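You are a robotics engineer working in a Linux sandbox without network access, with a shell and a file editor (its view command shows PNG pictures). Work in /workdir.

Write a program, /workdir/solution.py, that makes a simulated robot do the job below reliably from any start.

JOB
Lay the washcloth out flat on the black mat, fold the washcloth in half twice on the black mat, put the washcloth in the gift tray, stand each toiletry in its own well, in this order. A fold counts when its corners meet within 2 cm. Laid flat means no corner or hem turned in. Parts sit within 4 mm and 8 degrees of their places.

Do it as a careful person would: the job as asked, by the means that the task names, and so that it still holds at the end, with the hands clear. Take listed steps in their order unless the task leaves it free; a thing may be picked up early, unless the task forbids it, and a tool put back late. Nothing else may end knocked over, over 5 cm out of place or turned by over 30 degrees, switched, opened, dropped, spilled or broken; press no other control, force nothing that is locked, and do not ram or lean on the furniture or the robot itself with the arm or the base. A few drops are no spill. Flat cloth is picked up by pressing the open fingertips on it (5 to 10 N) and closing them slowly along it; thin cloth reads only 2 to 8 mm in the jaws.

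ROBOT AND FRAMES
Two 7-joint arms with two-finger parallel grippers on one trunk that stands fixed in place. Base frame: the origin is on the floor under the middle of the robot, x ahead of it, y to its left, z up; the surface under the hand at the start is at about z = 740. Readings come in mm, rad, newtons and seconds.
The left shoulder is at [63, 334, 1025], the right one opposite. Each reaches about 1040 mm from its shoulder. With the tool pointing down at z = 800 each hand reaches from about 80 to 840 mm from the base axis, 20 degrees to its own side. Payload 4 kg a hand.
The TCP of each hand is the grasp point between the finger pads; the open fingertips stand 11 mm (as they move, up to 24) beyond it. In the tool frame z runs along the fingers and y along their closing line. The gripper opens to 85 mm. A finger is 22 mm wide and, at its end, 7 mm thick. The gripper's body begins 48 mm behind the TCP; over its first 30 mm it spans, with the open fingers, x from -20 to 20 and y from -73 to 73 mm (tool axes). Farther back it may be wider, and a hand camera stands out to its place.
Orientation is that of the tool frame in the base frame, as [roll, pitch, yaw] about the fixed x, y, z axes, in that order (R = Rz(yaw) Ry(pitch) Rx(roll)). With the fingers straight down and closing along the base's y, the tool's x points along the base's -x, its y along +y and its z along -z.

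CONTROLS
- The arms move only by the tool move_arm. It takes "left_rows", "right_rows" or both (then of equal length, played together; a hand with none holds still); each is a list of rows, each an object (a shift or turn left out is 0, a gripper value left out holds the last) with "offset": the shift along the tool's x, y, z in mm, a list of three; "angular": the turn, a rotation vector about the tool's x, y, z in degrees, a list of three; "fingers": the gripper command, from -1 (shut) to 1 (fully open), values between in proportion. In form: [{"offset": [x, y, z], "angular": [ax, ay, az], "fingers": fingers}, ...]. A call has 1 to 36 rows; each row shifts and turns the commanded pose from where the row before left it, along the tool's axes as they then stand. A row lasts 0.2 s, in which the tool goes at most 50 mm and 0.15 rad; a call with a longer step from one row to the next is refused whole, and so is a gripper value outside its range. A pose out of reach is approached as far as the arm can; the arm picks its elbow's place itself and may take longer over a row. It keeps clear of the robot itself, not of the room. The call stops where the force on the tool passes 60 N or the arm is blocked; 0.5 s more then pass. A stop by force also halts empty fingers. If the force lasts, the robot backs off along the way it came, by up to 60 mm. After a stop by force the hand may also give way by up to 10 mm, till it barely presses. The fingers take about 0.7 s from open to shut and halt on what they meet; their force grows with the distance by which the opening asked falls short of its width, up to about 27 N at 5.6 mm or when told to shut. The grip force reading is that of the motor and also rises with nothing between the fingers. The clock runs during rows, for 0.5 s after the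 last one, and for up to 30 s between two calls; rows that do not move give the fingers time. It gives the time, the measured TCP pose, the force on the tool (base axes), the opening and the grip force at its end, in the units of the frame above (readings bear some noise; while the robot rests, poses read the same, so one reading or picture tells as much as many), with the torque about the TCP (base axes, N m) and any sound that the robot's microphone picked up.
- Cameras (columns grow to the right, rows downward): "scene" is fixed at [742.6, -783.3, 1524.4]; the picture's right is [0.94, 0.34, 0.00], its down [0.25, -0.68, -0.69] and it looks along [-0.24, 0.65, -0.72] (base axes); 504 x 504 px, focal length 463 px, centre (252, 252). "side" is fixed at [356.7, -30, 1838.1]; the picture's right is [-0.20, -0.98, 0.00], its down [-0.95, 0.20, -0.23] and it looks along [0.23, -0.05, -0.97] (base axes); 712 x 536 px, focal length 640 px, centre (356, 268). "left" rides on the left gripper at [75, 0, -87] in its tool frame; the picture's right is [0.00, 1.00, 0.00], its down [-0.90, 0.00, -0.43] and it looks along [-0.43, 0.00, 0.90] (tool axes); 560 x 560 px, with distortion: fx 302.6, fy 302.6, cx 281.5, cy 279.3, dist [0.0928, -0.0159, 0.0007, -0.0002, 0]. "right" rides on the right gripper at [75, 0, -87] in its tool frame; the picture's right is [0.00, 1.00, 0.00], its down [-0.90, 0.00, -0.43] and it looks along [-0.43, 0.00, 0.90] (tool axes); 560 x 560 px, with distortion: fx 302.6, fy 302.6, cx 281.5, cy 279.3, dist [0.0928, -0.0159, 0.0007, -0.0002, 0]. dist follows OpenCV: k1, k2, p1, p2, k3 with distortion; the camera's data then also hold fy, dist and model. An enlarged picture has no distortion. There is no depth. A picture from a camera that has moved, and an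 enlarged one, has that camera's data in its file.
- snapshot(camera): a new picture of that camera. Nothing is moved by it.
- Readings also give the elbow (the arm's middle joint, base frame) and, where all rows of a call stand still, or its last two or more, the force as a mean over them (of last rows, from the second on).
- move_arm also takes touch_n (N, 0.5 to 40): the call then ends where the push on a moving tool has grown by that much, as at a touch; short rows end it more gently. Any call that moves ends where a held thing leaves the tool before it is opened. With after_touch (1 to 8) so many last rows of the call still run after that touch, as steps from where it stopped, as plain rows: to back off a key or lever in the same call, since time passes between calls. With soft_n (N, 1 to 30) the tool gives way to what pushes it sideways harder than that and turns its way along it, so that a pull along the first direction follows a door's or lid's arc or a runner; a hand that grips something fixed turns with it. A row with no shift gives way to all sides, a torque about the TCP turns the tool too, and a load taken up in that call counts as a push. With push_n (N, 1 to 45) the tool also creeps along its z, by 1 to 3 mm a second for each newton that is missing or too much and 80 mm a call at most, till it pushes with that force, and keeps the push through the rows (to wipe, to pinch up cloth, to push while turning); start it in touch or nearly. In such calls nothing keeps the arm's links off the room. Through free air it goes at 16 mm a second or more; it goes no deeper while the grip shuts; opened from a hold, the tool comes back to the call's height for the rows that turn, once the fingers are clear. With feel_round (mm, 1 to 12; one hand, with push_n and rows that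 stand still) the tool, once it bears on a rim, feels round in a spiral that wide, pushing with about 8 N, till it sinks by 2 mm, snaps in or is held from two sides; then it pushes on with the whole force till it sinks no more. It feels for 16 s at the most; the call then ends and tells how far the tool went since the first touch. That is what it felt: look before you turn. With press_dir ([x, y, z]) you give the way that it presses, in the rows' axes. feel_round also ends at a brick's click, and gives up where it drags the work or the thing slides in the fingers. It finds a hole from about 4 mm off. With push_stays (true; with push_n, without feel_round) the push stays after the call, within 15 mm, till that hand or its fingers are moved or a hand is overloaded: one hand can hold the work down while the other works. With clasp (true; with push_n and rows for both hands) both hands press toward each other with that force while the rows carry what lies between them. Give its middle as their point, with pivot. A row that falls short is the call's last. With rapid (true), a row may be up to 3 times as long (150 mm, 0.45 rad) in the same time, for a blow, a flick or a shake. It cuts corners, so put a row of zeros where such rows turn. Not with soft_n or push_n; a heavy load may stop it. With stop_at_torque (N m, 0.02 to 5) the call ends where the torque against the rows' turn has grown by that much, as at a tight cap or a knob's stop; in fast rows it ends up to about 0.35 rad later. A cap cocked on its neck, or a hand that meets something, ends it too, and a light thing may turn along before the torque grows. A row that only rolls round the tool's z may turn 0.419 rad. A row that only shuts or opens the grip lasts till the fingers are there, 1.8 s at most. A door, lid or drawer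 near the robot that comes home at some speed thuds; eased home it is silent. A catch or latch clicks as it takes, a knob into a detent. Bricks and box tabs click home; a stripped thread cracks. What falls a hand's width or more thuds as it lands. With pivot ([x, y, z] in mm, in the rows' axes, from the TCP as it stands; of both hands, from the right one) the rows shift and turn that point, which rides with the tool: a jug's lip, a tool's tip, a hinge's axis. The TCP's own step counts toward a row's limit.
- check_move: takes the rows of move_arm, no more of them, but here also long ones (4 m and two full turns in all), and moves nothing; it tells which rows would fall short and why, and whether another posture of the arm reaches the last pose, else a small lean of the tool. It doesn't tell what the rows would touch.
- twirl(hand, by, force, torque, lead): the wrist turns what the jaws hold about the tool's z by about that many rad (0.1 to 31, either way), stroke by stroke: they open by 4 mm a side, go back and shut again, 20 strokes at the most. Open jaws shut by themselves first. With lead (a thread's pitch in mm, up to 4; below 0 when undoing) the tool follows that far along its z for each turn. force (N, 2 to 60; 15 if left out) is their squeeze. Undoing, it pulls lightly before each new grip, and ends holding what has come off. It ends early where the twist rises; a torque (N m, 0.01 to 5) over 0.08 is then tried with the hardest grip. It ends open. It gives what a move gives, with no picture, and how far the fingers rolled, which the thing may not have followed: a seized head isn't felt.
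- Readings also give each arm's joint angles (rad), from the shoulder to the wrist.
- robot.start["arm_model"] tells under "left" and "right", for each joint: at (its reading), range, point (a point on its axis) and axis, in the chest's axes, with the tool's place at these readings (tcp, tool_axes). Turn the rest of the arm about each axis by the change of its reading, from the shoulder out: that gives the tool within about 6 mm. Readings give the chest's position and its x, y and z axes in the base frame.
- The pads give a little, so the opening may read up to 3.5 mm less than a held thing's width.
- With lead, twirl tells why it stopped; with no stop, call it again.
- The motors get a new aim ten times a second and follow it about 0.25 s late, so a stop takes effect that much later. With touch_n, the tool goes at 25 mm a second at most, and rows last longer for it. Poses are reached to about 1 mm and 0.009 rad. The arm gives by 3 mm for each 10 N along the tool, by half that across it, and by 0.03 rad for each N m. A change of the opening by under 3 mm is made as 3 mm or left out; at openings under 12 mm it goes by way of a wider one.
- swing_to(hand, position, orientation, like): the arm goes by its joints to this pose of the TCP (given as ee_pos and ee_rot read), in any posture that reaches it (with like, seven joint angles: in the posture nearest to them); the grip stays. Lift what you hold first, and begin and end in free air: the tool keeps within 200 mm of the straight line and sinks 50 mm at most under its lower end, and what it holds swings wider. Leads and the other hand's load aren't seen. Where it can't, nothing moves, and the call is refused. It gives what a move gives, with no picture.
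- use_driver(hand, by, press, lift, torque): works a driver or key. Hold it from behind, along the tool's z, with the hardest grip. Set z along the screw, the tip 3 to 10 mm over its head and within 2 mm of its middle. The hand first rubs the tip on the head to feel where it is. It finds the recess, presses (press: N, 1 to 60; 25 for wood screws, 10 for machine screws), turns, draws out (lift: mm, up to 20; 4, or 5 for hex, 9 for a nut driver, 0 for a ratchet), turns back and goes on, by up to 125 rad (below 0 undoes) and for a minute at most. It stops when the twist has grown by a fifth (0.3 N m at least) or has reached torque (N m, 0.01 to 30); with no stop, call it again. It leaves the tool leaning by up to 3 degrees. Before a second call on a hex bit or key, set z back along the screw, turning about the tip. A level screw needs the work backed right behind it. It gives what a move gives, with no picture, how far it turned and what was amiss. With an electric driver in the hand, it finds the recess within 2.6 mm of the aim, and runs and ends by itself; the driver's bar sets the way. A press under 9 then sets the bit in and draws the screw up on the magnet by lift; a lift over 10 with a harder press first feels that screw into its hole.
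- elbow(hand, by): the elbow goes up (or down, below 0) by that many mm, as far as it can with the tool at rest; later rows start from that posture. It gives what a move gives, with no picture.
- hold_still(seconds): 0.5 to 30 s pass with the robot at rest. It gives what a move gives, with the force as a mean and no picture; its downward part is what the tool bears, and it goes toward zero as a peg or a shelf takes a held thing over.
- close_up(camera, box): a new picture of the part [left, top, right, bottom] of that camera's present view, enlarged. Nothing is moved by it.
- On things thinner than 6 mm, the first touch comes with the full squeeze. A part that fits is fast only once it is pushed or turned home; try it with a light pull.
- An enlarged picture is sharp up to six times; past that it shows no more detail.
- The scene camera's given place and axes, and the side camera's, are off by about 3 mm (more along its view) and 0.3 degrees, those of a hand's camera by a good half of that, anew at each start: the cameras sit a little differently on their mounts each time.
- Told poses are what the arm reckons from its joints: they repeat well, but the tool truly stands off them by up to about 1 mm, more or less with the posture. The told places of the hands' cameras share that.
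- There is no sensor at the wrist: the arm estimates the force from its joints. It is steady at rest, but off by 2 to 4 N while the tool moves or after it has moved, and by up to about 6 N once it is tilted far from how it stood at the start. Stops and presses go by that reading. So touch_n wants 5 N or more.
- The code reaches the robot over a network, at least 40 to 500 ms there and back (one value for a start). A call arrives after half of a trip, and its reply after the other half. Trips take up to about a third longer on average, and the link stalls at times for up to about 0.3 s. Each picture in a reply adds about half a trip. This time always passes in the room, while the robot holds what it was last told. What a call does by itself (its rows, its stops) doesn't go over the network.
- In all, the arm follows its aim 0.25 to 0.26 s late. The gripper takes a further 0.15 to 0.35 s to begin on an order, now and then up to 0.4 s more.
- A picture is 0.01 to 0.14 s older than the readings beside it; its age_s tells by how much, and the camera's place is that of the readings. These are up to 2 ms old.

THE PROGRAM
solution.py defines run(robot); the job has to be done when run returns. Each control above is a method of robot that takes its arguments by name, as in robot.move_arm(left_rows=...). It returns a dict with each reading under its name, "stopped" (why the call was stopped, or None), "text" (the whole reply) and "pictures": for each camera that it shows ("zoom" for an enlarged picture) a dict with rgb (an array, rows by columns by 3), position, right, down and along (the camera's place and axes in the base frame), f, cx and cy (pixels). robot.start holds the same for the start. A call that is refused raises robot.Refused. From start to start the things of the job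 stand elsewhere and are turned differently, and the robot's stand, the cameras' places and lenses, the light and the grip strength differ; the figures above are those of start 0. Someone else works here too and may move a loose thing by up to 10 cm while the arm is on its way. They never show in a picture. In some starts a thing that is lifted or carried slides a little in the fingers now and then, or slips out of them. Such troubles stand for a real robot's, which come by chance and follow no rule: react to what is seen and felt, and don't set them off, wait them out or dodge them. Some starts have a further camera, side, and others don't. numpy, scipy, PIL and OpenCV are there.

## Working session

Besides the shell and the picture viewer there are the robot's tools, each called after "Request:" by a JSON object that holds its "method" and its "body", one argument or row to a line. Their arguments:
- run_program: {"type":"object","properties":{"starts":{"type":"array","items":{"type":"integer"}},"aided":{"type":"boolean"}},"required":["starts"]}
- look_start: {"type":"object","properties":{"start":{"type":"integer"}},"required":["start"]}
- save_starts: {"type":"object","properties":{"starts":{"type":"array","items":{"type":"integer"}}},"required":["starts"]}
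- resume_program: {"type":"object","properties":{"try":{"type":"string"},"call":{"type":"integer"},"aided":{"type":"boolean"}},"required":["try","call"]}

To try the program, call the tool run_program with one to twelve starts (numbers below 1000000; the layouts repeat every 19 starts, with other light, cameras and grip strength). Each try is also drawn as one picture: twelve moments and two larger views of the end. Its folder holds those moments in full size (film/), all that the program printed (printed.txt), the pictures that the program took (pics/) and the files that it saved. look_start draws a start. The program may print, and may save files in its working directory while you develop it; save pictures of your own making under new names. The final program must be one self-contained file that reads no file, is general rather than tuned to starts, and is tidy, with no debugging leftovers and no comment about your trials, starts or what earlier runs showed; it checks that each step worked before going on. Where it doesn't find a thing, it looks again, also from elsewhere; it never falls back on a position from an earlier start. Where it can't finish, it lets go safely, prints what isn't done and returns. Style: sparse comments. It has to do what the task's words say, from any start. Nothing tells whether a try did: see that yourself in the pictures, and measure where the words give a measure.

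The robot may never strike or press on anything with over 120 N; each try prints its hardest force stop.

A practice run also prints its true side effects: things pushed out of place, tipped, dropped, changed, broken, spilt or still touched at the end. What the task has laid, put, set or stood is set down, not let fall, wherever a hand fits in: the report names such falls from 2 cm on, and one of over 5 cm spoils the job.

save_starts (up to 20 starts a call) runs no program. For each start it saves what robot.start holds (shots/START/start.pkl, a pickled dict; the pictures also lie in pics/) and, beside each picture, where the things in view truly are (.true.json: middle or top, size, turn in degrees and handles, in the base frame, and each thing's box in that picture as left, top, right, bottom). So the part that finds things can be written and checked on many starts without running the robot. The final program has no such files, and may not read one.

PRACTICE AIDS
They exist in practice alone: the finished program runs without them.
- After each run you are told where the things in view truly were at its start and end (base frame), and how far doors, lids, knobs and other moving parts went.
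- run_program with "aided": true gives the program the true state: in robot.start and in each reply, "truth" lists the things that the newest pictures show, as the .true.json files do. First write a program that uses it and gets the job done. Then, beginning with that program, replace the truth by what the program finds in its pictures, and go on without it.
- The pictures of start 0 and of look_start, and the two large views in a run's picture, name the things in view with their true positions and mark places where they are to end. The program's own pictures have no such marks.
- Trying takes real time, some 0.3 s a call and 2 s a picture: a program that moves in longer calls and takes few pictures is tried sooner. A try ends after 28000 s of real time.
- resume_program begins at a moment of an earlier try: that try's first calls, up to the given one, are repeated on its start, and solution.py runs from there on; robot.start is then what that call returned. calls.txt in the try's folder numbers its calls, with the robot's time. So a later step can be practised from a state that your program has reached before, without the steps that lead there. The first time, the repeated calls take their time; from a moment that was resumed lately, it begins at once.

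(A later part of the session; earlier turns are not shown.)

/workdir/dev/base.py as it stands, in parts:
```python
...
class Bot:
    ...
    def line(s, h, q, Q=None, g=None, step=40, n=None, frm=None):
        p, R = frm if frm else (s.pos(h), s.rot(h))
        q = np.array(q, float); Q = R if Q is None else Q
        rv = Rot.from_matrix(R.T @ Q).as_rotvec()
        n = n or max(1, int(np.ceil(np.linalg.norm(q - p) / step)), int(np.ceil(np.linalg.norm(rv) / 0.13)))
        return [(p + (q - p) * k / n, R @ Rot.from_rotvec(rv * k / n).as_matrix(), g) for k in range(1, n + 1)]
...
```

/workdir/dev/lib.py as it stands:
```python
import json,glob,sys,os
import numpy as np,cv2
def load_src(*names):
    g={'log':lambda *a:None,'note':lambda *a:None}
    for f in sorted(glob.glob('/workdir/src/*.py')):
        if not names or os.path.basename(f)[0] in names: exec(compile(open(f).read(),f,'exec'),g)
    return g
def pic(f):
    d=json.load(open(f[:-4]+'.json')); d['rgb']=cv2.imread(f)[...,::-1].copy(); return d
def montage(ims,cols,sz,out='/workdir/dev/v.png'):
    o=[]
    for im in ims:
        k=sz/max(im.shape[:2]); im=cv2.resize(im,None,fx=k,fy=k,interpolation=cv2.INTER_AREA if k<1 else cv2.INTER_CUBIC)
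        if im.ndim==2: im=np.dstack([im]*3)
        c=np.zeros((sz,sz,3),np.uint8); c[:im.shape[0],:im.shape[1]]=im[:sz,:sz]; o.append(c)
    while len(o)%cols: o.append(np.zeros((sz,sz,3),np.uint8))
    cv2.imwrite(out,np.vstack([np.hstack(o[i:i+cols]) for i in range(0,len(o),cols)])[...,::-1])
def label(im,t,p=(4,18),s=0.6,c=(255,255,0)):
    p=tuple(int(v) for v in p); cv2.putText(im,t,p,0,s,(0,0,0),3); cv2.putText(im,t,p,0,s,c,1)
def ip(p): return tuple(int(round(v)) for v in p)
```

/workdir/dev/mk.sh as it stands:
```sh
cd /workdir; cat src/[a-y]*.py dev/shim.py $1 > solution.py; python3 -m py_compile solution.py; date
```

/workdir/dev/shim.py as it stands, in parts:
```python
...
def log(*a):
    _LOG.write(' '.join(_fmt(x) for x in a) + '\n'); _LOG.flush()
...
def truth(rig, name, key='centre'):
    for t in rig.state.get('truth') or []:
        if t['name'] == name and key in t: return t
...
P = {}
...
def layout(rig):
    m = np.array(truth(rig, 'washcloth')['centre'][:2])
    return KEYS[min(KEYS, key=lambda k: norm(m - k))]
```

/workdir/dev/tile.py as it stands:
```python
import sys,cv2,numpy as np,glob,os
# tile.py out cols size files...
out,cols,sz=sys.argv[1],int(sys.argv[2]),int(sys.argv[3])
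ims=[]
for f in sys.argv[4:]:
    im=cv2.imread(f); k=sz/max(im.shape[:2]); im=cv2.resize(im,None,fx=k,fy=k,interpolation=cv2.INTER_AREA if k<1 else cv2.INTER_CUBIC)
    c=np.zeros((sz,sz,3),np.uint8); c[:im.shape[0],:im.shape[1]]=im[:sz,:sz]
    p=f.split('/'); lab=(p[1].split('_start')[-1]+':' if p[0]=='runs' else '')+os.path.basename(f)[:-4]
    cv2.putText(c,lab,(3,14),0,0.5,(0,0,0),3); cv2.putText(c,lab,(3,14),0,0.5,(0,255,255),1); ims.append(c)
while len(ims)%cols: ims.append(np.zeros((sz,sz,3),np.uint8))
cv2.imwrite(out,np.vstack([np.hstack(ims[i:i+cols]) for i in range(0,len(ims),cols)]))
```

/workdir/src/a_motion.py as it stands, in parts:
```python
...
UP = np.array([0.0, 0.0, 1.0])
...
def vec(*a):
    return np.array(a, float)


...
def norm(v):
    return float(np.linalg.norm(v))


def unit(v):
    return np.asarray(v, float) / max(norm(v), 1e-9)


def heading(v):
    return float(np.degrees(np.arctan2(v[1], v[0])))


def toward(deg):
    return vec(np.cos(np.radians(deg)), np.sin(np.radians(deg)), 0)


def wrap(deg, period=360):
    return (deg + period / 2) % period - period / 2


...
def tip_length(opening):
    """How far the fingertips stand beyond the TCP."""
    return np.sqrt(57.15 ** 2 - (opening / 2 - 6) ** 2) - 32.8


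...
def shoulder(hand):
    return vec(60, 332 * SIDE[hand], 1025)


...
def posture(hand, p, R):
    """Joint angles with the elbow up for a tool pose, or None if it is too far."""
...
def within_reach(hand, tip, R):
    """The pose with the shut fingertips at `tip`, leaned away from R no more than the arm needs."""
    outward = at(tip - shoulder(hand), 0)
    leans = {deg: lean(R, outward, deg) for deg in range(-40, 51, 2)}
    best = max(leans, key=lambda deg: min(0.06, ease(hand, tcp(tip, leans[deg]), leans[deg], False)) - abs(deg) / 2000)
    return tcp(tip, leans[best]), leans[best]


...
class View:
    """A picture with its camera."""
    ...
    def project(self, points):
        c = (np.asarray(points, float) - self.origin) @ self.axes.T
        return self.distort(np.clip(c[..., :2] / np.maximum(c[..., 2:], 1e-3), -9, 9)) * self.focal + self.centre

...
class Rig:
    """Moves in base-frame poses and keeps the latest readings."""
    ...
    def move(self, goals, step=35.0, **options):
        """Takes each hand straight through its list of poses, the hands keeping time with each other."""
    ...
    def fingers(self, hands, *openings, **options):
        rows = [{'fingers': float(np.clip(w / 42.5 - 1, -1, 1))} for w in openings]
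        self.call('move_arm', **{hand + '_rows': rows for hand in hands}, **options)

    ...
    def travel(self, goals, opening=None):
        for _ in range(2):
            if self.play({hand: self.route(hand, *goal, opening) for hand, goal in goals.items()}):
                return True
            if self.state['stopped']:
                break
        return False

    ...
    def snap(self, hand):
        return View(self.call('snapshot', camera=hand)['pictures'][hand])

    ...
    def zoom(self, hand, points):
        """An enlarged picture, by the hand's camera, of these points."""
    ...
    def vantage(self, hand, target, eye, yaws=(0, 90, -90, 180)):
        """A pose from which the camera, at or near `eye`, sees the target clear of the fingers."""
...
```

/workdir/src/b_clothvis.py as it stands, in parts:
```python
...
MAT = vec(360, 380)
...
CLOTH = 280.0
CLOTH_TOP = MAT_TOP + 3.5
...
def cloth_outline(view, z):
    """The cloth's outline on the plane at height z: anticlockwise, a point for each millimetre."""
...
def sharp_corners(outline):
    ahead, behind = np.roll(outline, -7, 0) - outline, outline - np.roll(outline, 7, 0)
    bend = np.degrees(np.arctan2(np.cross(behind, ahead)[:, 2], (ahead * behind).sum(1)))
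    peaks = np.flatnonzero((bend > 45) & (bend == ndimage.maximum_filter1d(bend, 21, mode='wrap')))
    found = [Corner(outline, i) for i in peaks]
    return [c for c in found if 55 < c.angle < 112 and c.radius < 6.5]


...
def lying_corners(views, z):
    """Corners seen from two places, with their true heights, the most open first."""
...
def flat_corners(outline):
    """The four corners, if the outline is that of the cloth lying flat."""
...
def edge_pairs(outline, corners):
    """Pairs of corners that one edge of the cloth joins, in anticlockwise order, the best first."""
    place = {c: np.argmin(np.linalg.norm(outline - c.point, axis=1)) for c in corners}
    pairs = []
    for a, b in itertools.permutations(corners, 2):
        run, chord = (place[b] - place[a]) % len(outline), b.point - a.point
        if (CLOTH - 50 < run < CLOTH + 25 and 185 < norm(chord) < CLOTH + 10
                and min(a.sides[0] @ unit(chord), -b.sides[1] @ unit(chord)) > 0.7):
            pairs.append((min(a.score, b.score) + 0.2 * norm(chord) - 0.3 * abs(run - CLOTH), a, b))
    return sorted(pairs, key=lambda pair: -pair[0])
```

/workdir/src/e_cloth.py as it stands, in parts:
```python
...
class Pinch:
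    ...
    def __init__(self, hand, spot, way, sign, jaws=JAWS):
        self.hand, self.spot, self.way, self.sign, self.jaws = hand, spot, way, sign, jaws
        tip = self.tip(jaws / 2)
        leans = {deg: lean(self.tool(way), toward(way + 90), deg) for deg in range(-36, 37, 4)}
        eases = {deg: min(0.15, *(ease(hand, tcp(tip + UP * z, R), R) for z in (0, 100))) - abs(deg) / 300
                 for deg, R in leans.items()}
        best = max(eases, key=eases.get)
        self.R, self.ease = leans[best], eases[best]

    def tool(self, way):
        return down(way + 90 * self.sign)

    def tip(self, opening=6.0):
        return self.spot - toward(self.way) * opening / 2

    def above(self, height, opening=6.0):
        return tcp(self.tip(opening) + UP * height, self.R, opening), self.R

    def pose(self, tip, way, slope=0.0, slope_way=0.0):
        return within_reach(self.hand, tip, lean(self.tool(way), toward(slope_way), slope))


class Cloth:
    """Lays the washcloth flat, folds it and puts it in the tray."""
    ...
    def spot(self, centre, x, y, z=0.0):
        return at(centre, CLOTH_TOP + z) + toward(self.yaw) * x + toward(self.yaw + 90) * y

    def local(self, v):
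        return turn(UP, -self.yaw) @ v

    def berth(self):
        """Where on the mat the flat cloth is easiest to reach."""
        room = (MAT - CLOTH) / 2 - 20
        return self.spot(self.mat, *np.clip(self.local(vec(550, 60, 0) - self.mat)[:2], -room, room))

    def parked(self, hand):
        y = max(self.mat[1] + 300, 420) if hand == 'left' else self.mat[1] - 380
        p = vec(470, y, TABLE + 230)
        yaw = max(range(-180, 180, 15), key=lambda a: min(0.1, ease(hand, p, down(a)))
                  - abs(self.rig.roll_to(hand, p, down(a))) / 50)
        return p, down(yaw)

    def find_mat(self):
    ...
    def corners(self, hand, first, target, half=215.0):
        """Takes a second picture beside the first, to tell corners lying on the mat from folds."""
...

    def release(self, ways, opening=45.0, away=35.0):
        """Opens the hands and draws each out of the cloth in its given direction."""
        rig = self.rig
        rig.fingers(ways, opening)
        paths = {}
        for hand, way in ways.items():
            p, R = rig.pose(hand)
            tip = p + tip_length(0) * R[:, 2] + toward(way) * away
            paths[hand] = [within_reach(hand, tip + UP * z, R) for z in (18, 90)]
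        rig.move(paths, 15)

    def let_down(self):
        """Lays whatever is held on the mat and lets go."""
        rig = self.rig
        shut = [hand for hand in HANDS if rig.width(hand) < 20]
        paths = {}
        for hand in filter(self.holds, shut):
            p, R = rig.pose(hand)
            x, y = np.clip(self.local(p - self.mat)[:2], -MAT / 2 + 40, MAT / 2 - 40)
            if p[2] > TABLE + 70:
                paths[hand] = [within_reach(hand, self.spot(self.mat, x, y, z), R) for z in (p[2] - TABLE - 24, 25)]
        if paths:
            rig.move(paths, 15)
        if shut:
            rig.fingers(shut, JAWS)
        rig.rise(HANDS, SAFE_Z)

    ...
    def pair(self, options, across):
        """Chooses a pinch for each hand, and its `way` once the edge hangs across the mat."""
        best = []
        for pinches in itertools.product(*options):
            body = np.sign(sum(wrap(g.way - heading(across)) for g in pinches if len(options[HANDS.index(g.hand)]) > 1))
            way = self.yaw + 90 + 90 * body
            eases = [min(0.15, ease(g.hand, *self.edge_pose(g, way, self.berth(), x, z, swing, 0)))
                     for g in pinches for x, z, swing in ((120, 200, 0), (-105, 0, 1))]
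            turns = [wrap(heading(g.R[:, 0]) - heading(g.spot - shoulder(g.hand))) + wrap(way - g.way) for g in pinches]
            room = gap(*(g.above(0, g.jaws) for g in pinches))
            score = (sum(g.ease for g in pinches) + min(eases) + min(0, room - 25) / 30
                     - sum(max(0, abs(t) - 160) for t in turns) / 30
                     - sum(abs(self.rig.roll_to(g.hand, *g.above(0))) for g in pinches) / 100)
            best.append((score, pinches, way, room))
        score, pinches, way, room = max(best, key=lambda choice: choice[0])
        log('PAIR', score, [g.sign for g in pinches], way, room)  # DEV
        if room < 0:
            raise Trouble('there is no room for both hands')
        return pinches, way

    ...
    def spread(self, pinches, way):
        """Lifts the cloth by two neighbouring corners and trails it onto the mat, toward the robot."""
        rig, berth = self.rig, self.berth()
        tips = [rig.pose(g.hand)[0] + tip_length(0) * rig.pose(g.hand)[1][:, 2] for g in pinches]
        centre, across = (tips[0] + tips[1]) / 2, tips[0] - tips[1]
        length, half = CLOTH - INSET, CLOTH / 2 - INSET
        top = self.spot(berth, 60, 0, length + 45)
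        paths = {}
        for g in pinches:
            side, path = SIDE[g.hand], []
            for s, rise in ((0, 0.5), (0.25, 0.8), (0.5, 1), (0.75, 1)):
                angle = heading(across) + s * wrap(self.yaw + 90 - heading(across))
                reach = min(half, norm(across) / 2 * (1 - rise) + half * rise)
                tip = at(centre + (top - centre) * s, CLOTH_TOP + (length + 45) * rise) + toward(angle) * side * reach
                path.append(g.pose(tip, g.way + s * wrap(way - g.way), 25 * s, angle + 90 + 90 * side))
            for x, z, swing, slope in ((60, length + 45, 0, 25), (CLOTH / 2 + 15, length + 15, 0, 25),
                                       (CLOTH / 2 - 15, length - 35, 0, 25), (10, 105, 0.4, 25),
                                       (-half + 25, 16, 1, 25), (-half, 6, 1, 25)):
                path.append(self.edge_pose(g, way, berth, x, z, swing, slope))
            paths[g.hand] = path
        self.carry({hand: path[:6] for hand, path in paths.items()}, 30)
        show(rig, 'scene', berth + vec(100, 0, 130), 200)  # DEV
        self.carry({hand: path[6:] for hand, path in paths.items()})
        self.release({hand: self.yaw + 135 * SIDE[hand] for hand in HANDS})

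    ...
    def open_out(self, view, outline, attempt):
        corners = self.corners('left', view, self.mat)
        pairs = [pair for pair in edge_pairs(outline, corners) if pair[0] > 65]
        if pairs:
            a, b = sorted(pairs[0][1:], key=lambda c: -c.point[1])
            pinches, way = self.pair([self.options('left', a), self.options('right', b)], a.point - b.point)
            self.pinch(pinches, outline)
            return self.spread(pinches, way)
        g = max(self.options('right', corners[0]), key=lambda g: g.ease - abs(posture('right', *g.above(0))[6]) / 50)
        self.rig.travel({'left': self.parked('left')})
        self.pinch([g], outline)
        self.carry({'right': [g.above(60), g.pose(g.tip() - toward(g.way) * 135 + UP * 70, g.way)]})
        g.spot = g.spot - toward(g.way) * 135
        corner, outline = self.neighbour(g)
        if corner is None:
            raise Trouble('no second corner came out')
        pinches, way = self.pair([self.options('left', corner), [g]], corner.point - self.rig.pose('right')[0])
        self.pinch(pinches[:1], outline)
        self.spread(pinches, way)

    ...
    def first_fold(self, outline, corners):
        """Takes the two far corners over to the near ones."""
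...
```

```bash
cd /workdir; head -62 runs/008_start1/log.txt | cut -c1-230; grep -h -E "^(TROUBLE|PAIR|MAT|FLAT|   >>)" runs/008_start{0,3,9,14,15}/log.txt | cut -c1-150;  python3 dev/tile.py dev/v.png 4 400 $(for s in 0 1 9 15; do ls runs/008_start$s/show* | tail -1; ls runs/008_start$s/pics/*zoom.png | tail -5 | head -1; done)
```

```text
TRUE MAT [601.0, 180.0, 758.0]
#1 move_ t=2.8 r=2 | L [477.4,222.1,1205.4] F[0.3,3.1,-1.2] w85.1 g0 | R [469.3,-220.4,970.5] F[0.0,0.2,0.6] w85.1 g0 | C 586,262,747 526,189,745 583,50,745 648,262,746 o0.31 top803
#2 snaps
MAT ([598.3, 184.0, 742.0], [356.7, 377.0], -0.09)
#3 move_ t=4.4 r=5 | L [598.9,245.7,1114.4] F[1.3,-0.5,0.4] w85.1 g0 | R [470.3,-196.0,969.7] F[1.0,0.6,-0.1] w85.1 g0
#4 close
#5 move_ t=5.9 r=8 | L [508.6,246.4,1103.2] F[2.9,0.3,-1.2] w85.1 g0
#6 close
CORNER [580.1, 52.9] true 2 err 4 score 79 h 1 ang 89 rad 3.07 len 94 94
CORNER [646.4, 264.1] true 3 err 2 score 69 h 2 ang 93 rad 4.74 len 63 171
CORNER [534.1, 139.8] true 1 err 49 score 7 h 7 ang 92 rad 4.21 len 16 55
#7 move_ t=8.2 r=11 | L [469.3,484.0,971.3] F[1.4,-0.1,-1.1] w85.1 g0
#8 move_ t=12.9 r=14 | R [589.9,73.0,876.3] F[0.0,-0.3,-0.3] w55.2 g0
#9 close
#10 move_ t=14.7 r=17 | R [589.5,72.8,773.4] F[0.7,0.8,0.4] w55.2 g0
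#11 move_ t=16.0 r=20 | R [590.1,73.1,765.0] F[-0.4,-0.1,3.1] w56.1 g1
#12 move_ t=19.2 r=28 | R [600.5,94.5,769.3] F[-3.0,-2.2,7.9] w6.8 g4 | C 586,262,747 526,189,745 603,91,745 648,262,746 o0.29 top803
#13 move_ t=20.1 r=31 | R [601.7,98.7,777.5] F[-0.4,0.7,0.0] w6.4 g4 | C 586,262,747 526,189,745 604,96,753 648,262,746 o0.29 top803
#14 move_ t=22.7 r=39 | R [541.3,-26.6,839.6] F[-1.3,0.6,0.4] w6.4 g4 | C 590,253,745 526,189,745 544,-29,816 658,161,747 o0.37 top831
#15 move_ t=24.7 r=45 | L [633.1,225.8,1025.0] F[1.0,0.3,-1.8] w85.1 g0
#16 close
#17 move_ t=26.3 r=50 | L [564.3,225.7,1017.3] F[1.0,1.1,-0.2] w85.1 g0
#18 close
CORNER [657.1, 163.1] true 3 err 2 score 35 h 2 ang 94 rad 3.42 len 26 174
PAIR 0.44 (1, -1) 179.91 99.87
#19 move_ t=27.9 r=56 | L [638.3,153.6,875.1] F[1.3,0.2,-1.2] w55.2 g0
#20 close
#21 move_ t=29.6 r=63 | L [637.6,154.5,774.5] F[0.5,2.1,-0.2] w55.7 g0
#22 move_ t=31.0 r=67 | L [637.9,154.6,769.1] F[0.7,0.7,5.5] w56.1 g2
#23 move_ t=34.2 r=82 | L [616.8,144.3,773.7] F[0.1,1.1,6.7] w5.5 g14 | C 590,253,745 526,189,745 544,-29,816 651,157,758 o0.37 top831
#24 move_ t=35.6 r=87 | L [608.5,143.1,778.9] F[1.0,0.4,0.6] w4.8 g22
#25 move_ t=41.4 r=107 | L [731.8,268.3,1028.1] F[1.2,2.2,-1.4] w4.4 g22 | R [730.1,36.0,1025.9] F[0.4,0.1,0.5] w5.9 g3 | C 770,315,885 727,144,789 734,54,1008 764,251,896 o0.18 top1026
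#26 close
#27 move_ t=46.0 r=128 | L [465.1,266.6,774.9] F[3.9,-0.1,1.8] w4.4 g21 | R [469.2,43.6,773.3] F[1.5,0.8,0.9] w6.4 g3 | C 536,378,745 683,146,745 479,51,752 585,263,763 o0.60 top772
#28 move_ t=47.4 r=132 | L [464.7,266.7,774.2] F[0.9,-1.3,-0.6] w44.4 g0 | R [469.0,43.7,773.3] F[0.6,0.5,0.3] w45.1 g0 | C 536,378,745 683,146,745 491,38,758 589,259,763 o0.61 top774
#29 move_ t=49.6 r=137 | L [440.9,291.3,864.3] F[1.8,2.9,-2.4] w44.4 g0 | R [444.1,18.8,863.5] F[1.1,1.0,-0.6] w45.1 g0 | C 536,378,745 683,146,745 484,17,763 589,259,763 o0.62 top768
#30 move_ t=50.5 r=138 | L [440.4,291.2,909.7] F[3.3,2.6,0.2] w44.4 g0 | R [443.9,18.8,909.4] F[-0.1,0.4,-0.7] w45.1 g0
#31 move_ t=52.6 r=139 | L [598.3,245.6,1115.4] F[-1.0,1.1,-1.4] w85.1 g0 | R [468.9,-195.8,970.4] F[0.1,1.5,0.8] w85.1 g0
#32 close
#33 move_ t=54.8 r=143 | L [509.0,245.6,1104.1] F[1.4,0.6,-0.3] w85.1 g0
#34 close
CORNER [683.1, 148.4] true 1 err 2 score 78 h -2 ang 93 rad 3.84 len 256 238
CORNER [535.9, 381.3] true 0 err 3 score 77 h 3 ang 87 rad 3.53 len 106 256
CORNER [481.3, 17.3] true 2 err 2 score -40 h 15 ang 80 rad 3.73 len 34 19
PAIR 0.37 (1, -1) 179.91 103.95
#35 move_ t=57.7 r=146 | L [530.9,360.8,875.4] F[1.1,-0.7,0.7] w55.2 g0 | R [662.9,148.9,874.3] F[0.4,1.7,-0.1] w55.2 g0
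#36 close
#37 close
#38 move_ t=59.6 r=150 | L [530.4,360.7,774.1] F[0.3,-0.6,-0.6] w55.2 g0 | R [660.8,148.3,772.9] F[0.0,0.8,-0.3] w55.2 g0
#39 move_ t=61.0 r=153 | L [530.9,360.3,764.6] F[-0.5,0.4,6.2] w55.7 g1 | R [662.2,150.3,766.5] F[-2.0,-2.6,4.5] w56.1 g1
#40 move_ t=64.2 r=163 | L [525.1,336.0,769.0] F[-1.4,1.6,5.7] w4.0 g22 | R [639.5,157.3,770.8] F[-1.4,-1.1,5.7] w6.4 g4 | C 527,338,744 642,158,745 484,17,763 589,259,763 o0.58 top768
#41 move_ t=65.9 r=170 | L [523.9,332.2,779.8] F[-0.4,2.1,0.2] w3.5 g22 | R [631.3,157.6,776.7] F[0.9,1.1,0.4] w6.4 g4 | C 526,334,755 633,159,751 484,17,763 589,259,763 o0.57 top774
#42 move_ t=71.1 r=189 | L [731.8,270.0,1027.3] F[0.6,1.0,-0.3] w3.3 g22 | R [729.3,36.5,1026.9] F[-0.1,0.4,-0.5] w6.4 g5 | C 740,259,1004 735,45,1003 725,15,766 720,286,764 o0.13 top1020
#43 close
#44 move_ t=75.5 r=208 | L [467.5,266.6,773.3] F[3.3,2.4,2.1] w3.3 g22 | R [468.6,42.7,774.2] F[1.1,1.2,0.9] w6.4 g4 | C 481,270,748 472,43,749 698,13,745 700,290,746 o0.82 top773
#45 move_ t=77.4 r=214 | L [466.5,266.6,773.1] F[1.5,3.0,-0.2] w45.1 g0 | R [468.2,42.7,773.9] F[-0.5,-0.2,0.4] w45.1 g0 | C 477,282,764 471,33,772 698,13,745 698,290,746 o0.88 top774
#46 move_ t=79.6 r=218 | L [441.5,291.5,863.5] F[0.9,0.5,-0.3] w45.1 g0 | R [443.4,17.9,864.1] F[0.1,1.0,-0.6] w45.1 g0 | C 426,274,754 436,37,757 698,13,745 698,290,746 o0.92 top767
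#47 move_ t=80.6 r=219 | L [441.0,291.7,909.6] F[0.6,1.8,-0.6] w45.1 g0 | R [443.6,17.8,909.7] F[0.0,0.4,-0.9] w45.1 g0
#48 move_ t=82.5 r=221 | L [598.6,247.3,1116.0] F[0.8,1.7,0.8] w85.1 g0 | R [470.1,-196.1,970.2] F[0.1,1.0,-0.9] w85.1 g0
#49 close
#50 move_ t=83.9 r=223 | L [507.2,246.4,1104.6] F[0.6,0.9,1.1] w85.1 g0
#51 close
MAT ([548.6, 89.9, 742.0], [355.2, 357.4], -0.50)
MAT ([549.8, 81.1, 742.0], [355.9, 376.8], -0.44)
PAIR 0.41 (1, -1) 179.56 101.15
PAIR 0.41 (1, -1) 179.56 84.17
PAIR 0.41 (1, -1) 179.56 81.26
PAIR 0.41 (1, -1) 179.56 81.72
TROUBLE the washcloth is not laid flat
MAT ([453.8, 225.9, 742.0], [359.7, 371.5], 0.34)
TROUBLE the fingers missed the cloth
MAT ([399.3, 130.0, 742.0], [359.2, 379.5], -0.10)
PAIR 0.36 (1, -1) 179.90 109.24
PAIR 0.36 (1, -1) 179.90 84.02
PAIR 0.35 (1, -1) 179.90 85.01
PAIR 0.35 (1, -1) 179.90 83.65
TROUBLE the washcloth is not laid flat
MAT ([650.1, 66.8, 742.0], [358.7, 314.5], 0.26)
MAT ([650.0, 34.3, 742.0], [359.0, 380.2], 0.29)
PAIR 0.35 (1, -1) 180.29 103.34
PAIR 0.34 (1, -1) 180.29 102.40
PAIR 0.34 (1, -1) 180.29 91.97
FLAT 0.95 (280.07, 274.15, 260.24, 273.39)
PAIR 0.34 (1, -1) 180.29 95.56
TROUBLE the washcloth is not laid flat
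MAT ([500.5, 254.7, 742.0], [361.2, 326.1], 0.37)
MAT ([500.0, 281.7, 742.0], [361.6, 380.7], 0.17)
PAIR 0.40 (1, -1) 180.17 110.30
PAIR 0.41 (1, -1) 180.17 105.69
PAIR 0.41 (1, -1) 180.17 96.00
PAIR 0.42 (1, -1) 180.17 83.70
TROUBLE the washcloth is not laid flat
   >> right hand out of reach, approached as far as the arm can: row 7 (row 7: joint 1 at its end (1 is at the shoulder); short by 5.0 mm and 0.0 rad)
```

View /workdir/dev/v.png

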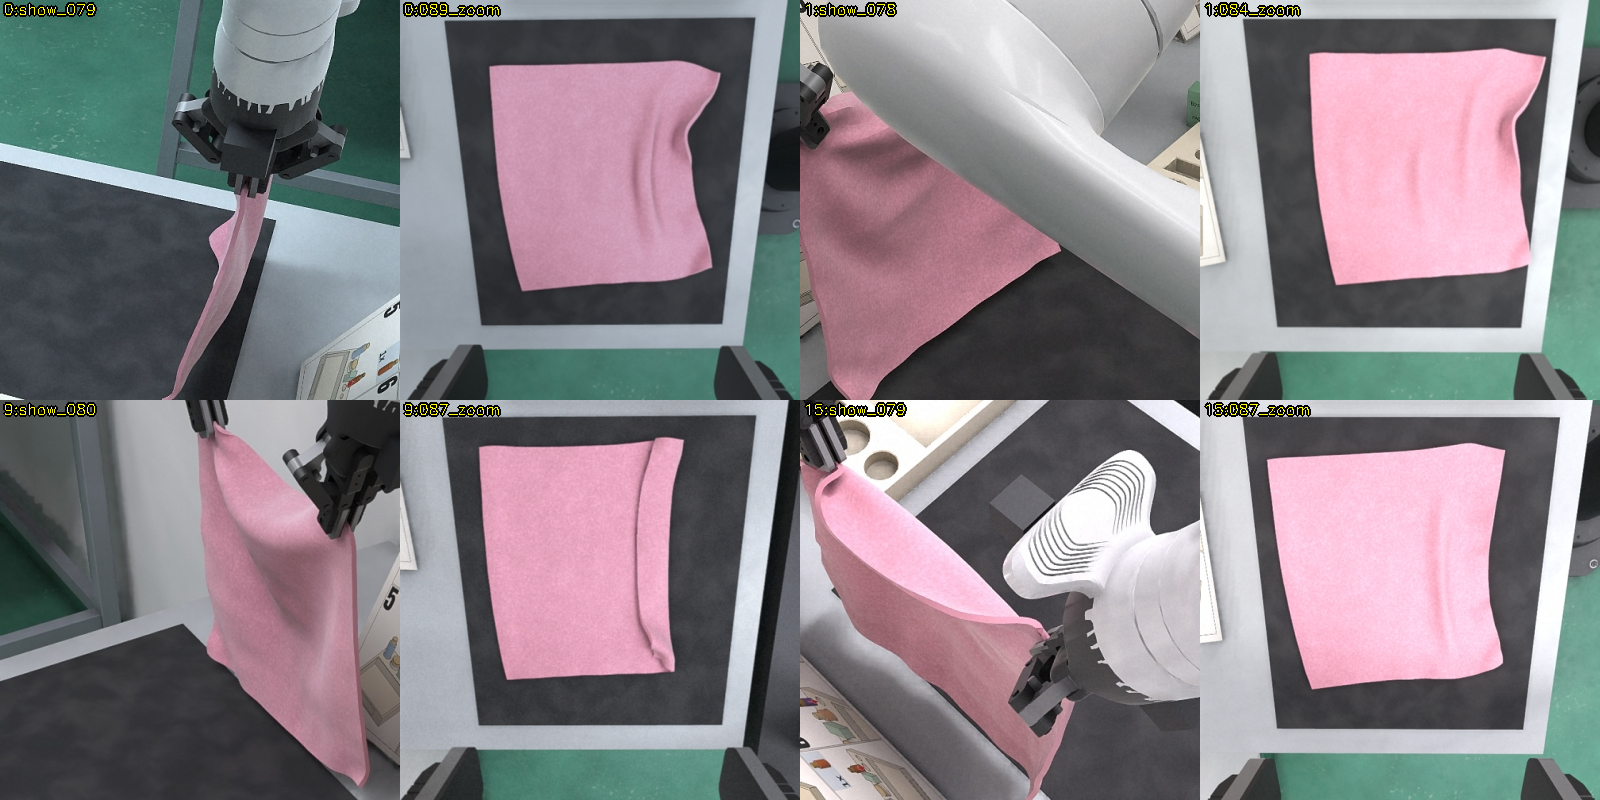

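```bash
cd /workdir; sed -n 10,24p runs/008_start3/log.txt | cut -c1-200; for s in 0 9 14 15; do echo == $s; grep -E "^#(1[0-4]|2[1-9]|3[0-2]) move" runs/008_start$s/log.txt | grep "| C"| sed 's/F\[[^]]*\]//g; s/move_ t=[0-9.]* r=[0-9]*//' | cut -c1-200; done; cat > dev/t1.py <<'E'
from lib import *
globals().update(load_src())
ims=[]
run=sys.argv[1]
for a in sys.argv[2:]:
    s,idx=map(int,a.split(':'))
    fs=sorted(glob.glob(f'/workdir/runs/{run}_start{s}/pics/*zoom.png'))[idx:idx+2]
    vs=[View(pic(f)) for f in fs]; v=vs[0]
    im=v.rgb.copy(); o=cloth_outline(v,745.5)
    cv2.polylines(im,[v.project(o).round().astype(np.int32)],True,(0,255,0),1)
    for c in sharp_corners(o): cv2.circle(im,ip(v.project(c.point)),6,(0,255,255),1)
    cs=lying_corners(vs,745.5)
    for c in cs: label(im,'%d h%d %d/%d'%(c.score,c.height,*c.lengths),v.project(c.point)+[-60,-8])
    for sc,p,q in edge_pairs(o,cs): cv2.line(im,ip(v.project(p.point)),ip(v.project(q.point)),(0,0,255),1); label(im,'%d'%sc,v.project((p.point+q.point)/2),c=(0,255,255))
    label(im,a); ims.append(im)
montage(ims,4,400)
E
cd dev; python3 t1.py 008 0:0 1:0 3:0 9:0 14:0 15:0 3:3 0:3 1:3 9:3 14:3 15:3
```

```text
CORNER [555.2, 323.6] true 3 err 2 score 61 h 3 ang 94 rad 3.96 len 62 58
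CORNER [481.1, 169.9] true 1 err 62 score 14 h 9 ang 92 rad 4.75 len 33 63
CORNER [416.1, 307.6] true 0 err 81 score 9 h 13 ang 91 rad 5.06 len 54 63
#7 move_ t=10.1 r=12 | L [468.7,524.9,970.8] F[0.0,-1.8,-3.6] w85.1 g0
#8 move_ t=14.0 r=15 | R [566.8,143.6,874.2] F[0.0,-0.5,-1.5] w55.3 g0
#9 close
#10 move_ t=16.2 r=18 | R [568.1,143.5,773.7] F[-1.4,0.6,0.9] w55.3 g0
#11 move_ t=17.7 r=23 | R [568.1,145.7,769.0] F[-3.5,0.1,3.6] w55.6 g1
#12 move_ t=21.0 r=36 | R [567.2,171.2,771.8] F[-1.0,1.5,6.0] w0.0 g24
#13 move_ t=22.1 r=39 | R [566.2,169.8,777.4] F[-0.2,-0.2,-1.2] w0.0 g24
TROUBLE the fingers missed the cloth
#14 move_ t=23.6 r=43 | R [566.3,169.7,777.5] F[-0.2,-0.2,-1.2] w54.7 g0 | C 497,315,748 459,228,746 589,147,745 553,323,745 o0.28 top802
#15 move_ t=25.1 r=47 | R [566.3,170.5,910.6] F[0.2,-0.2,-0.7] w54.7 g0 | C 497,315,748 459,228,746 588,145,745 553,323,745 o0.28 top802
#16 move_ t=28.4 r=50 | L [453.8,290.2,1114.2] F[-0.4,-0.5,-1.4] w85.1 g0 | R [469.1,-154.0,970.7] F[0.3,0.7,-1.0] w85.1 g0
#17 close
== 0
#14  | R [578.5,-35.9,769.4]  w6.7 g8 | C 538,116,749 492,31,745 580,-38,746 579,120,745 o0.27 top807
#25  | L [592.2,19.2,768.8]  w7.0 g8 | C 469,110,761 492,31,745 553,-170,817 594,20,751 o0.37 top828
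#26  | L [582.3,16.0,776.9]  w7.0 g9 | C 468,110,761 492,31,745 553,-170,817 584,17,759 o0.35 top828
#27  | L [705.7,174.0,1027.9]  w7.0 g8 | R [703.7,-57.7,1028.4]  w5.2 g5 | C 703,217,770 680,-50,759 705,-49,1008 708,165,1012 o0.11 top1031
#29  | L [439.1,173.9,774.0]  w7.0 g8 | R [440.7,-49.7,775.5]  w5.5 g4 | C 664,219,745 680,-59,745 444,-48,754 446,170,758 o0.83 top776
#30  | L [438.7,174.0,773.6]  w45.1 g0 | R [440.4,-48.8,775.4]  w45.5 g0 | C 665,219,745 680,-59,745 424,-62,768 451,175,783 o0.89 top783
#31  | L [414.2,199.0,863.7]  w45.1 g0 | R [416.2,-74.3,865.7]  w45.5 g0 | C 665,219,745 680,-59,745 412,-63,755 397,181,748 o0.94 top767
== 9
#12  | R [436.2,48.8,769.5]  w6.0 g4 | C 425,221,747 366,146,745 437,47,746 471,216,746 o0.28 top802
#13  | R [438.8,56.1,779.6]  w3.6 g38 | C 424,221,747 366,146,745 440,55,756 471,216,746 o0.28 top802
#14  | R [388.1,-75.0,839.0]  w3.6 g38 | C 414,215,763 366,146,745 389,-77,816 523,118,748 o0.40 top827
#23  | L [478.6,104.1,769.1]  w7.2 g10 | C 415,215,763 366,146,745 389,-77,816 481,105,750 o0.37 top827
#24  | L [473.0,102.3,780.8]  w7.2 g10 | C 415,215,763 366,146,745 389,-77,816 475,103,762 o0.37 top827
#25  | L [574.5,215.7,1027.0]  w6.8 g9 | R [574.4,-16.9,1027.0]  w3.6 g38 | C 575,266,771 573,-8,754 575,-4,1007 576,207,1010 o0.13 top1029
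#27  | L [316.1,209.2,775.1]  w6.8 g10 | R [310.4,-7.4,776.6]  w3.2 g38 | C 514,270,745 550,-6,745 316,-4,753 316,209,757 o0.79 top771
#28  | L [316.0,209.2,775.3]  w44.9 g0 | R [309.9,-7.7,776.3]  w45.2 g0 | C 514,270,745 550,-6,745 291,-15,763 326,217,781 o0.85 top781
#29  | L [291.7,233.7,865.2]  w44.9 g0 | R [285.5,-32.3,866.3]  w45.2 g0 | C 514,270,745 550,-6,745 283,-14,754 262,217,745 o0.90 top769
== 14
#14  | R [699.0,10.1,768.9]  w6.7 g5 | C 604,143,748 590,44,745 700,9,744 647,160,745 o0.27 top803
#25  | L [703.2,63.1,769.0]  w8.0 g8 | C 538,110,750 591,43,745 705,-126,815 708,62,751 o0.37 top836
#26  | L [698.6,58.2,777.3]  w7.6 g7 | C 538,110,750 591,43,745 705,-125,815 704,57,759 o0.36 top836
#27  | L [779.8,177.9,1026.3]  w7.1 g6 | R [779.5,-56.9,1026.0]  w6.1 g4 | C 793,217,769 773,-55,759 786,-42,1006 785,164,1014 o0.11 top1031
#29  | L [519.7,172.6,775.0]  w8.0 g8 | R [521.2,-52.1,774.7]  w6.3 g4 | C 743,215,745 760,-62,745 528,-46,751 529,165,761 o0.81 top777
#30  | L [520.3,172.9,776.1]  w44.7 g0 | R [519.8,-52.0,773.9]  w45.1 g0 | C 743,215,745 759,-62,745 504,-62,766 535,165,788 o0.88 top788
#31  | L [493.3,196.9,862.9]  w44.7 g0 | R [495.5,-76.7,864.2]  w45.1 g0 | C 743,215,745 759,-62,745 494,-57,760 475,173,745 o0.92 top771
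== 15
#14  | R [546.7,215.0,769.9]  w5.2 g10 | C 512,381,748 460,298,745 552,211,744 569,381,747 o0.30 top801
#25  | L [571.8,265.2,769.0]  w7.2 g13 | C 516,370,745 460,298,746 510,84,814 574,265,751 o0.37 top828
#26  | L [565.8,261.7,780.0]  w7.2 g13 | C 516,370,745 460,298,746 510,83,813 568,261,763 o0.37 top828
#27  | L [675.2,367.0,1027.3]  w6.8 g13 | R [673.9,134.7,1026.3]  w5.2 g10 | C 683,407,770 657,140,761 678,152,1004 678,357,1012 o0.11 top1033
#29  | L [407.9,364.5,775.4]  w7.2 g13 | R [413.8,140.7,776.8]  w4.4 g44 | C 625,407,745 643,130,745 426,148,752 415,360,760 o0.80 top778
#30  | L [408.7,364.6,776.6]  w44.8 g0 | R [414.8,139.9,778.8]  w45.2 g0 | C 625,407,745 642,130,745 439,131,756 427,373,765 o0.81 top775
#31  | L [383.2,389.6,863.7]  w44.8 g0 | R [386.9,116.0,863.1]  w45.2 g0 | C 625,407,745 642,130,745 441,120,751 433,381,760 o0.81 top764
```

View /workdir/dev/v.png

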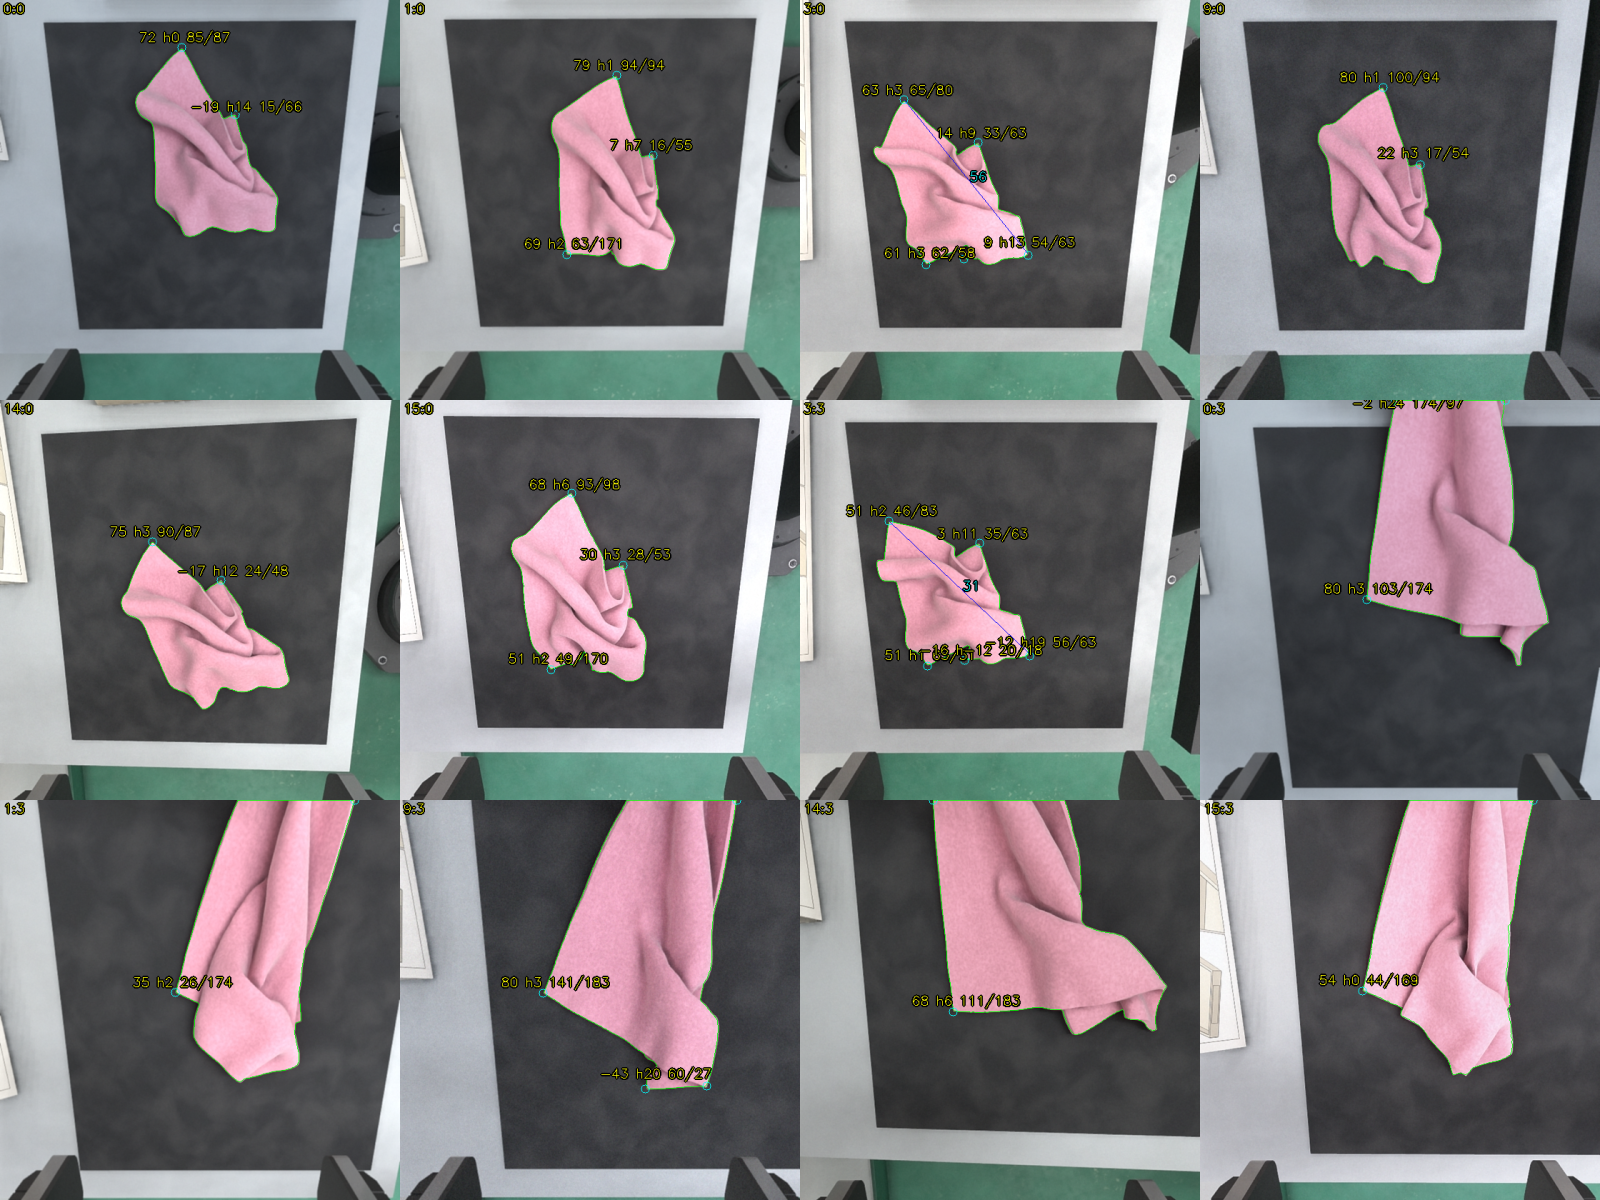

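```bash
cd /workdir; python3 - <<'E'
s=open('src/b_clothvis.py').read()
s=s.replace('''        if (CLOTH - 50 < run < CLOTH + 25 and 185 < norm(chord) < CLOTH + 10
                and min(a.sides[0] @ unit(chord), -b.sides[1] @ unit(chord)) > 0.7):''','''        if (CLOTH - 50 < run < CLOTH + 40 and 185 < norm(chord) < CLOTH + 10 and min(a.score, b.score) > 42
                and min(a.sides[0] @ unit(chord), -b.sides[1] @ unit(chord)) > 0.5):''')
open('src/b_clothvis.py','w').write(s)
s=open('src/e_cloth.py').read()
s=s.replace('''        self.R, self.ease = leans[best], eases[best]
''','''        self.R, self.ease = leans[best], eases[best]
        self.spot = spot + toward(way + 90) * np.clip(best / 2.5, -7, 7)
''')
s=s.replace("key=lambda g: g.ease - abs(posture('right', *g.above(0))[6]) / 50)","key=lambda g: g.ease - abs(g.twist()) / 3000)")
s=s.replace("turns = [wrap(heading(g.R[:, 0]) - heading(g.spot - shoulder(g.hand))) + wrap","turns = [g.twist() + wrap")
s=s.replace('''    def tip(self, opening=6.0):''','''    def twist(self):
        """Roughly how far the wrist's last joint is from the middle of its range."""
        return wrap(heading(self.R[:, 0]) - heading(self.spot - shoulder(self.hand)))

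    def tip(self, opening=6.0):''')
s=s.replace('''((60, length + 45, 0, 25), (CLOTH / 2 + 15, length + 15, 0, 25),
                                       (CLOTH / 2 - 15, length - 35, 0, 25), (10, 105, 0.4, 25),
                                       (-half + 25, 16, 1, 25), (-half, 6, 1, 25))''','''((60, length + 45, 0, 35), (CLOTH / 2 + 35, length + 20, 0, 35),
                                       (CLOTH / 2 + 10, length - 25, 0, 35), (20, 115, 0.4, 35),
                                       (-half + 20, 12 + P['endz'], 1, 35), (-half - 10, P['endz'], 1, 35))''')
s=s.replace("25 * s, angle","35 * s, angle")
i=s.index('    def release(');j=s.index('    def let_down')
s=s[:i]+'''    def release(self, ways):
        """Opens the hands and draws each out of the cloth in its given direction."""
        rig = self.rig
        rig.fingers(ways, P['open'])
        paths = {}
        for hand, way in ways.items():
            p, R = rig.pose(hand)
            tip = p + tip_length(0) * R[:, 2] + toward(way) * P['away']
            paths[hand] = [within_reach(hand, tip + UP * z, R) for z in (P['rise'], 90)]
        rig.move(paths, 15)

'''+s[j:]
s=s.replace('''        room = (MAT - CLOTH) / 2 - 20
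        return self.spot(self.mat, *np.clip(self.local(vec(550, 60, 0) - self.mat)[:2], -room, room))''','''        return self.spot(self.mat, np.clip(self.local(vec(550, 0, 0) - self.mat)[0], -15, 15), -10)''')
open('src/e_cloth.py','w').write(s)
E
cat > dev/e7.py <<'E'
def run(robot):
    rig = Rig(robot); L = layout(rig); cl = Cloth(rig)
    T = np.array(truth(rig, 'gift tray')['centre'])
    k = {2: 0, 3: 1, 4: 2, 5: 3, 6: 4, 8: 5}[L]
    P.update(span=(6, 11, 16)[k % 3], **(dict(endz=12, open=30, away=60, rise=2), dict(endz=28, open=50, away=55, rise=0))[k // 3])
    log('PARAM', str(P))
    cl.find_mat()
    for attempt in range(4):
        view = cl.view('left'); outline = cloth_outline(view, CLOTH_TOP); cs = flat_corners(outline)
        cv2.imwrite('view_%d.jpg' % attempt, view.rgb[..., ::-1]); C = corners(rig); t = truth(rig, 'washcloth')
        log('RESULT', bool(cs), t['lies_open'], t['top_z'], [int(norm(C[i] - C[i - 1])) for i in range(4)], np.array(t['centre']) - cl.mat)
        try:
            if attempt == 3:
                if cs: cl.first_fold(outline, cs); cv2.imwrite('view_4.jpg', cl.view('left').rgb[..., ::-1]); log('RESULT fold', corners(rig))
                break
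            cl.open_out(view, outline, attempt)
        except Trouble as t:
            log('TROUBLE', t); cl.let_down()
    rig.travel({'left': cl.parked('left')})
    for tg, eye in ((T + vec(-50, -150, 0), vec(-30, 0, 440)), (T + vec(170, -150, 0), vec(-60, 0, 440)), (T + vec(94, 0, 18), vec(-40, 0, 200))):
        rig.travel({'right': rig.vantage('right', tg, tg + eye, (0,))}, 85); rig.snap('right')
    log('TRUTH', str([t for t in rig.state['truth']]))
E
sh dev/mk.sh dev/e7.py
```

```text
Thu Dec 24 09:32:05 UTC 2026
```

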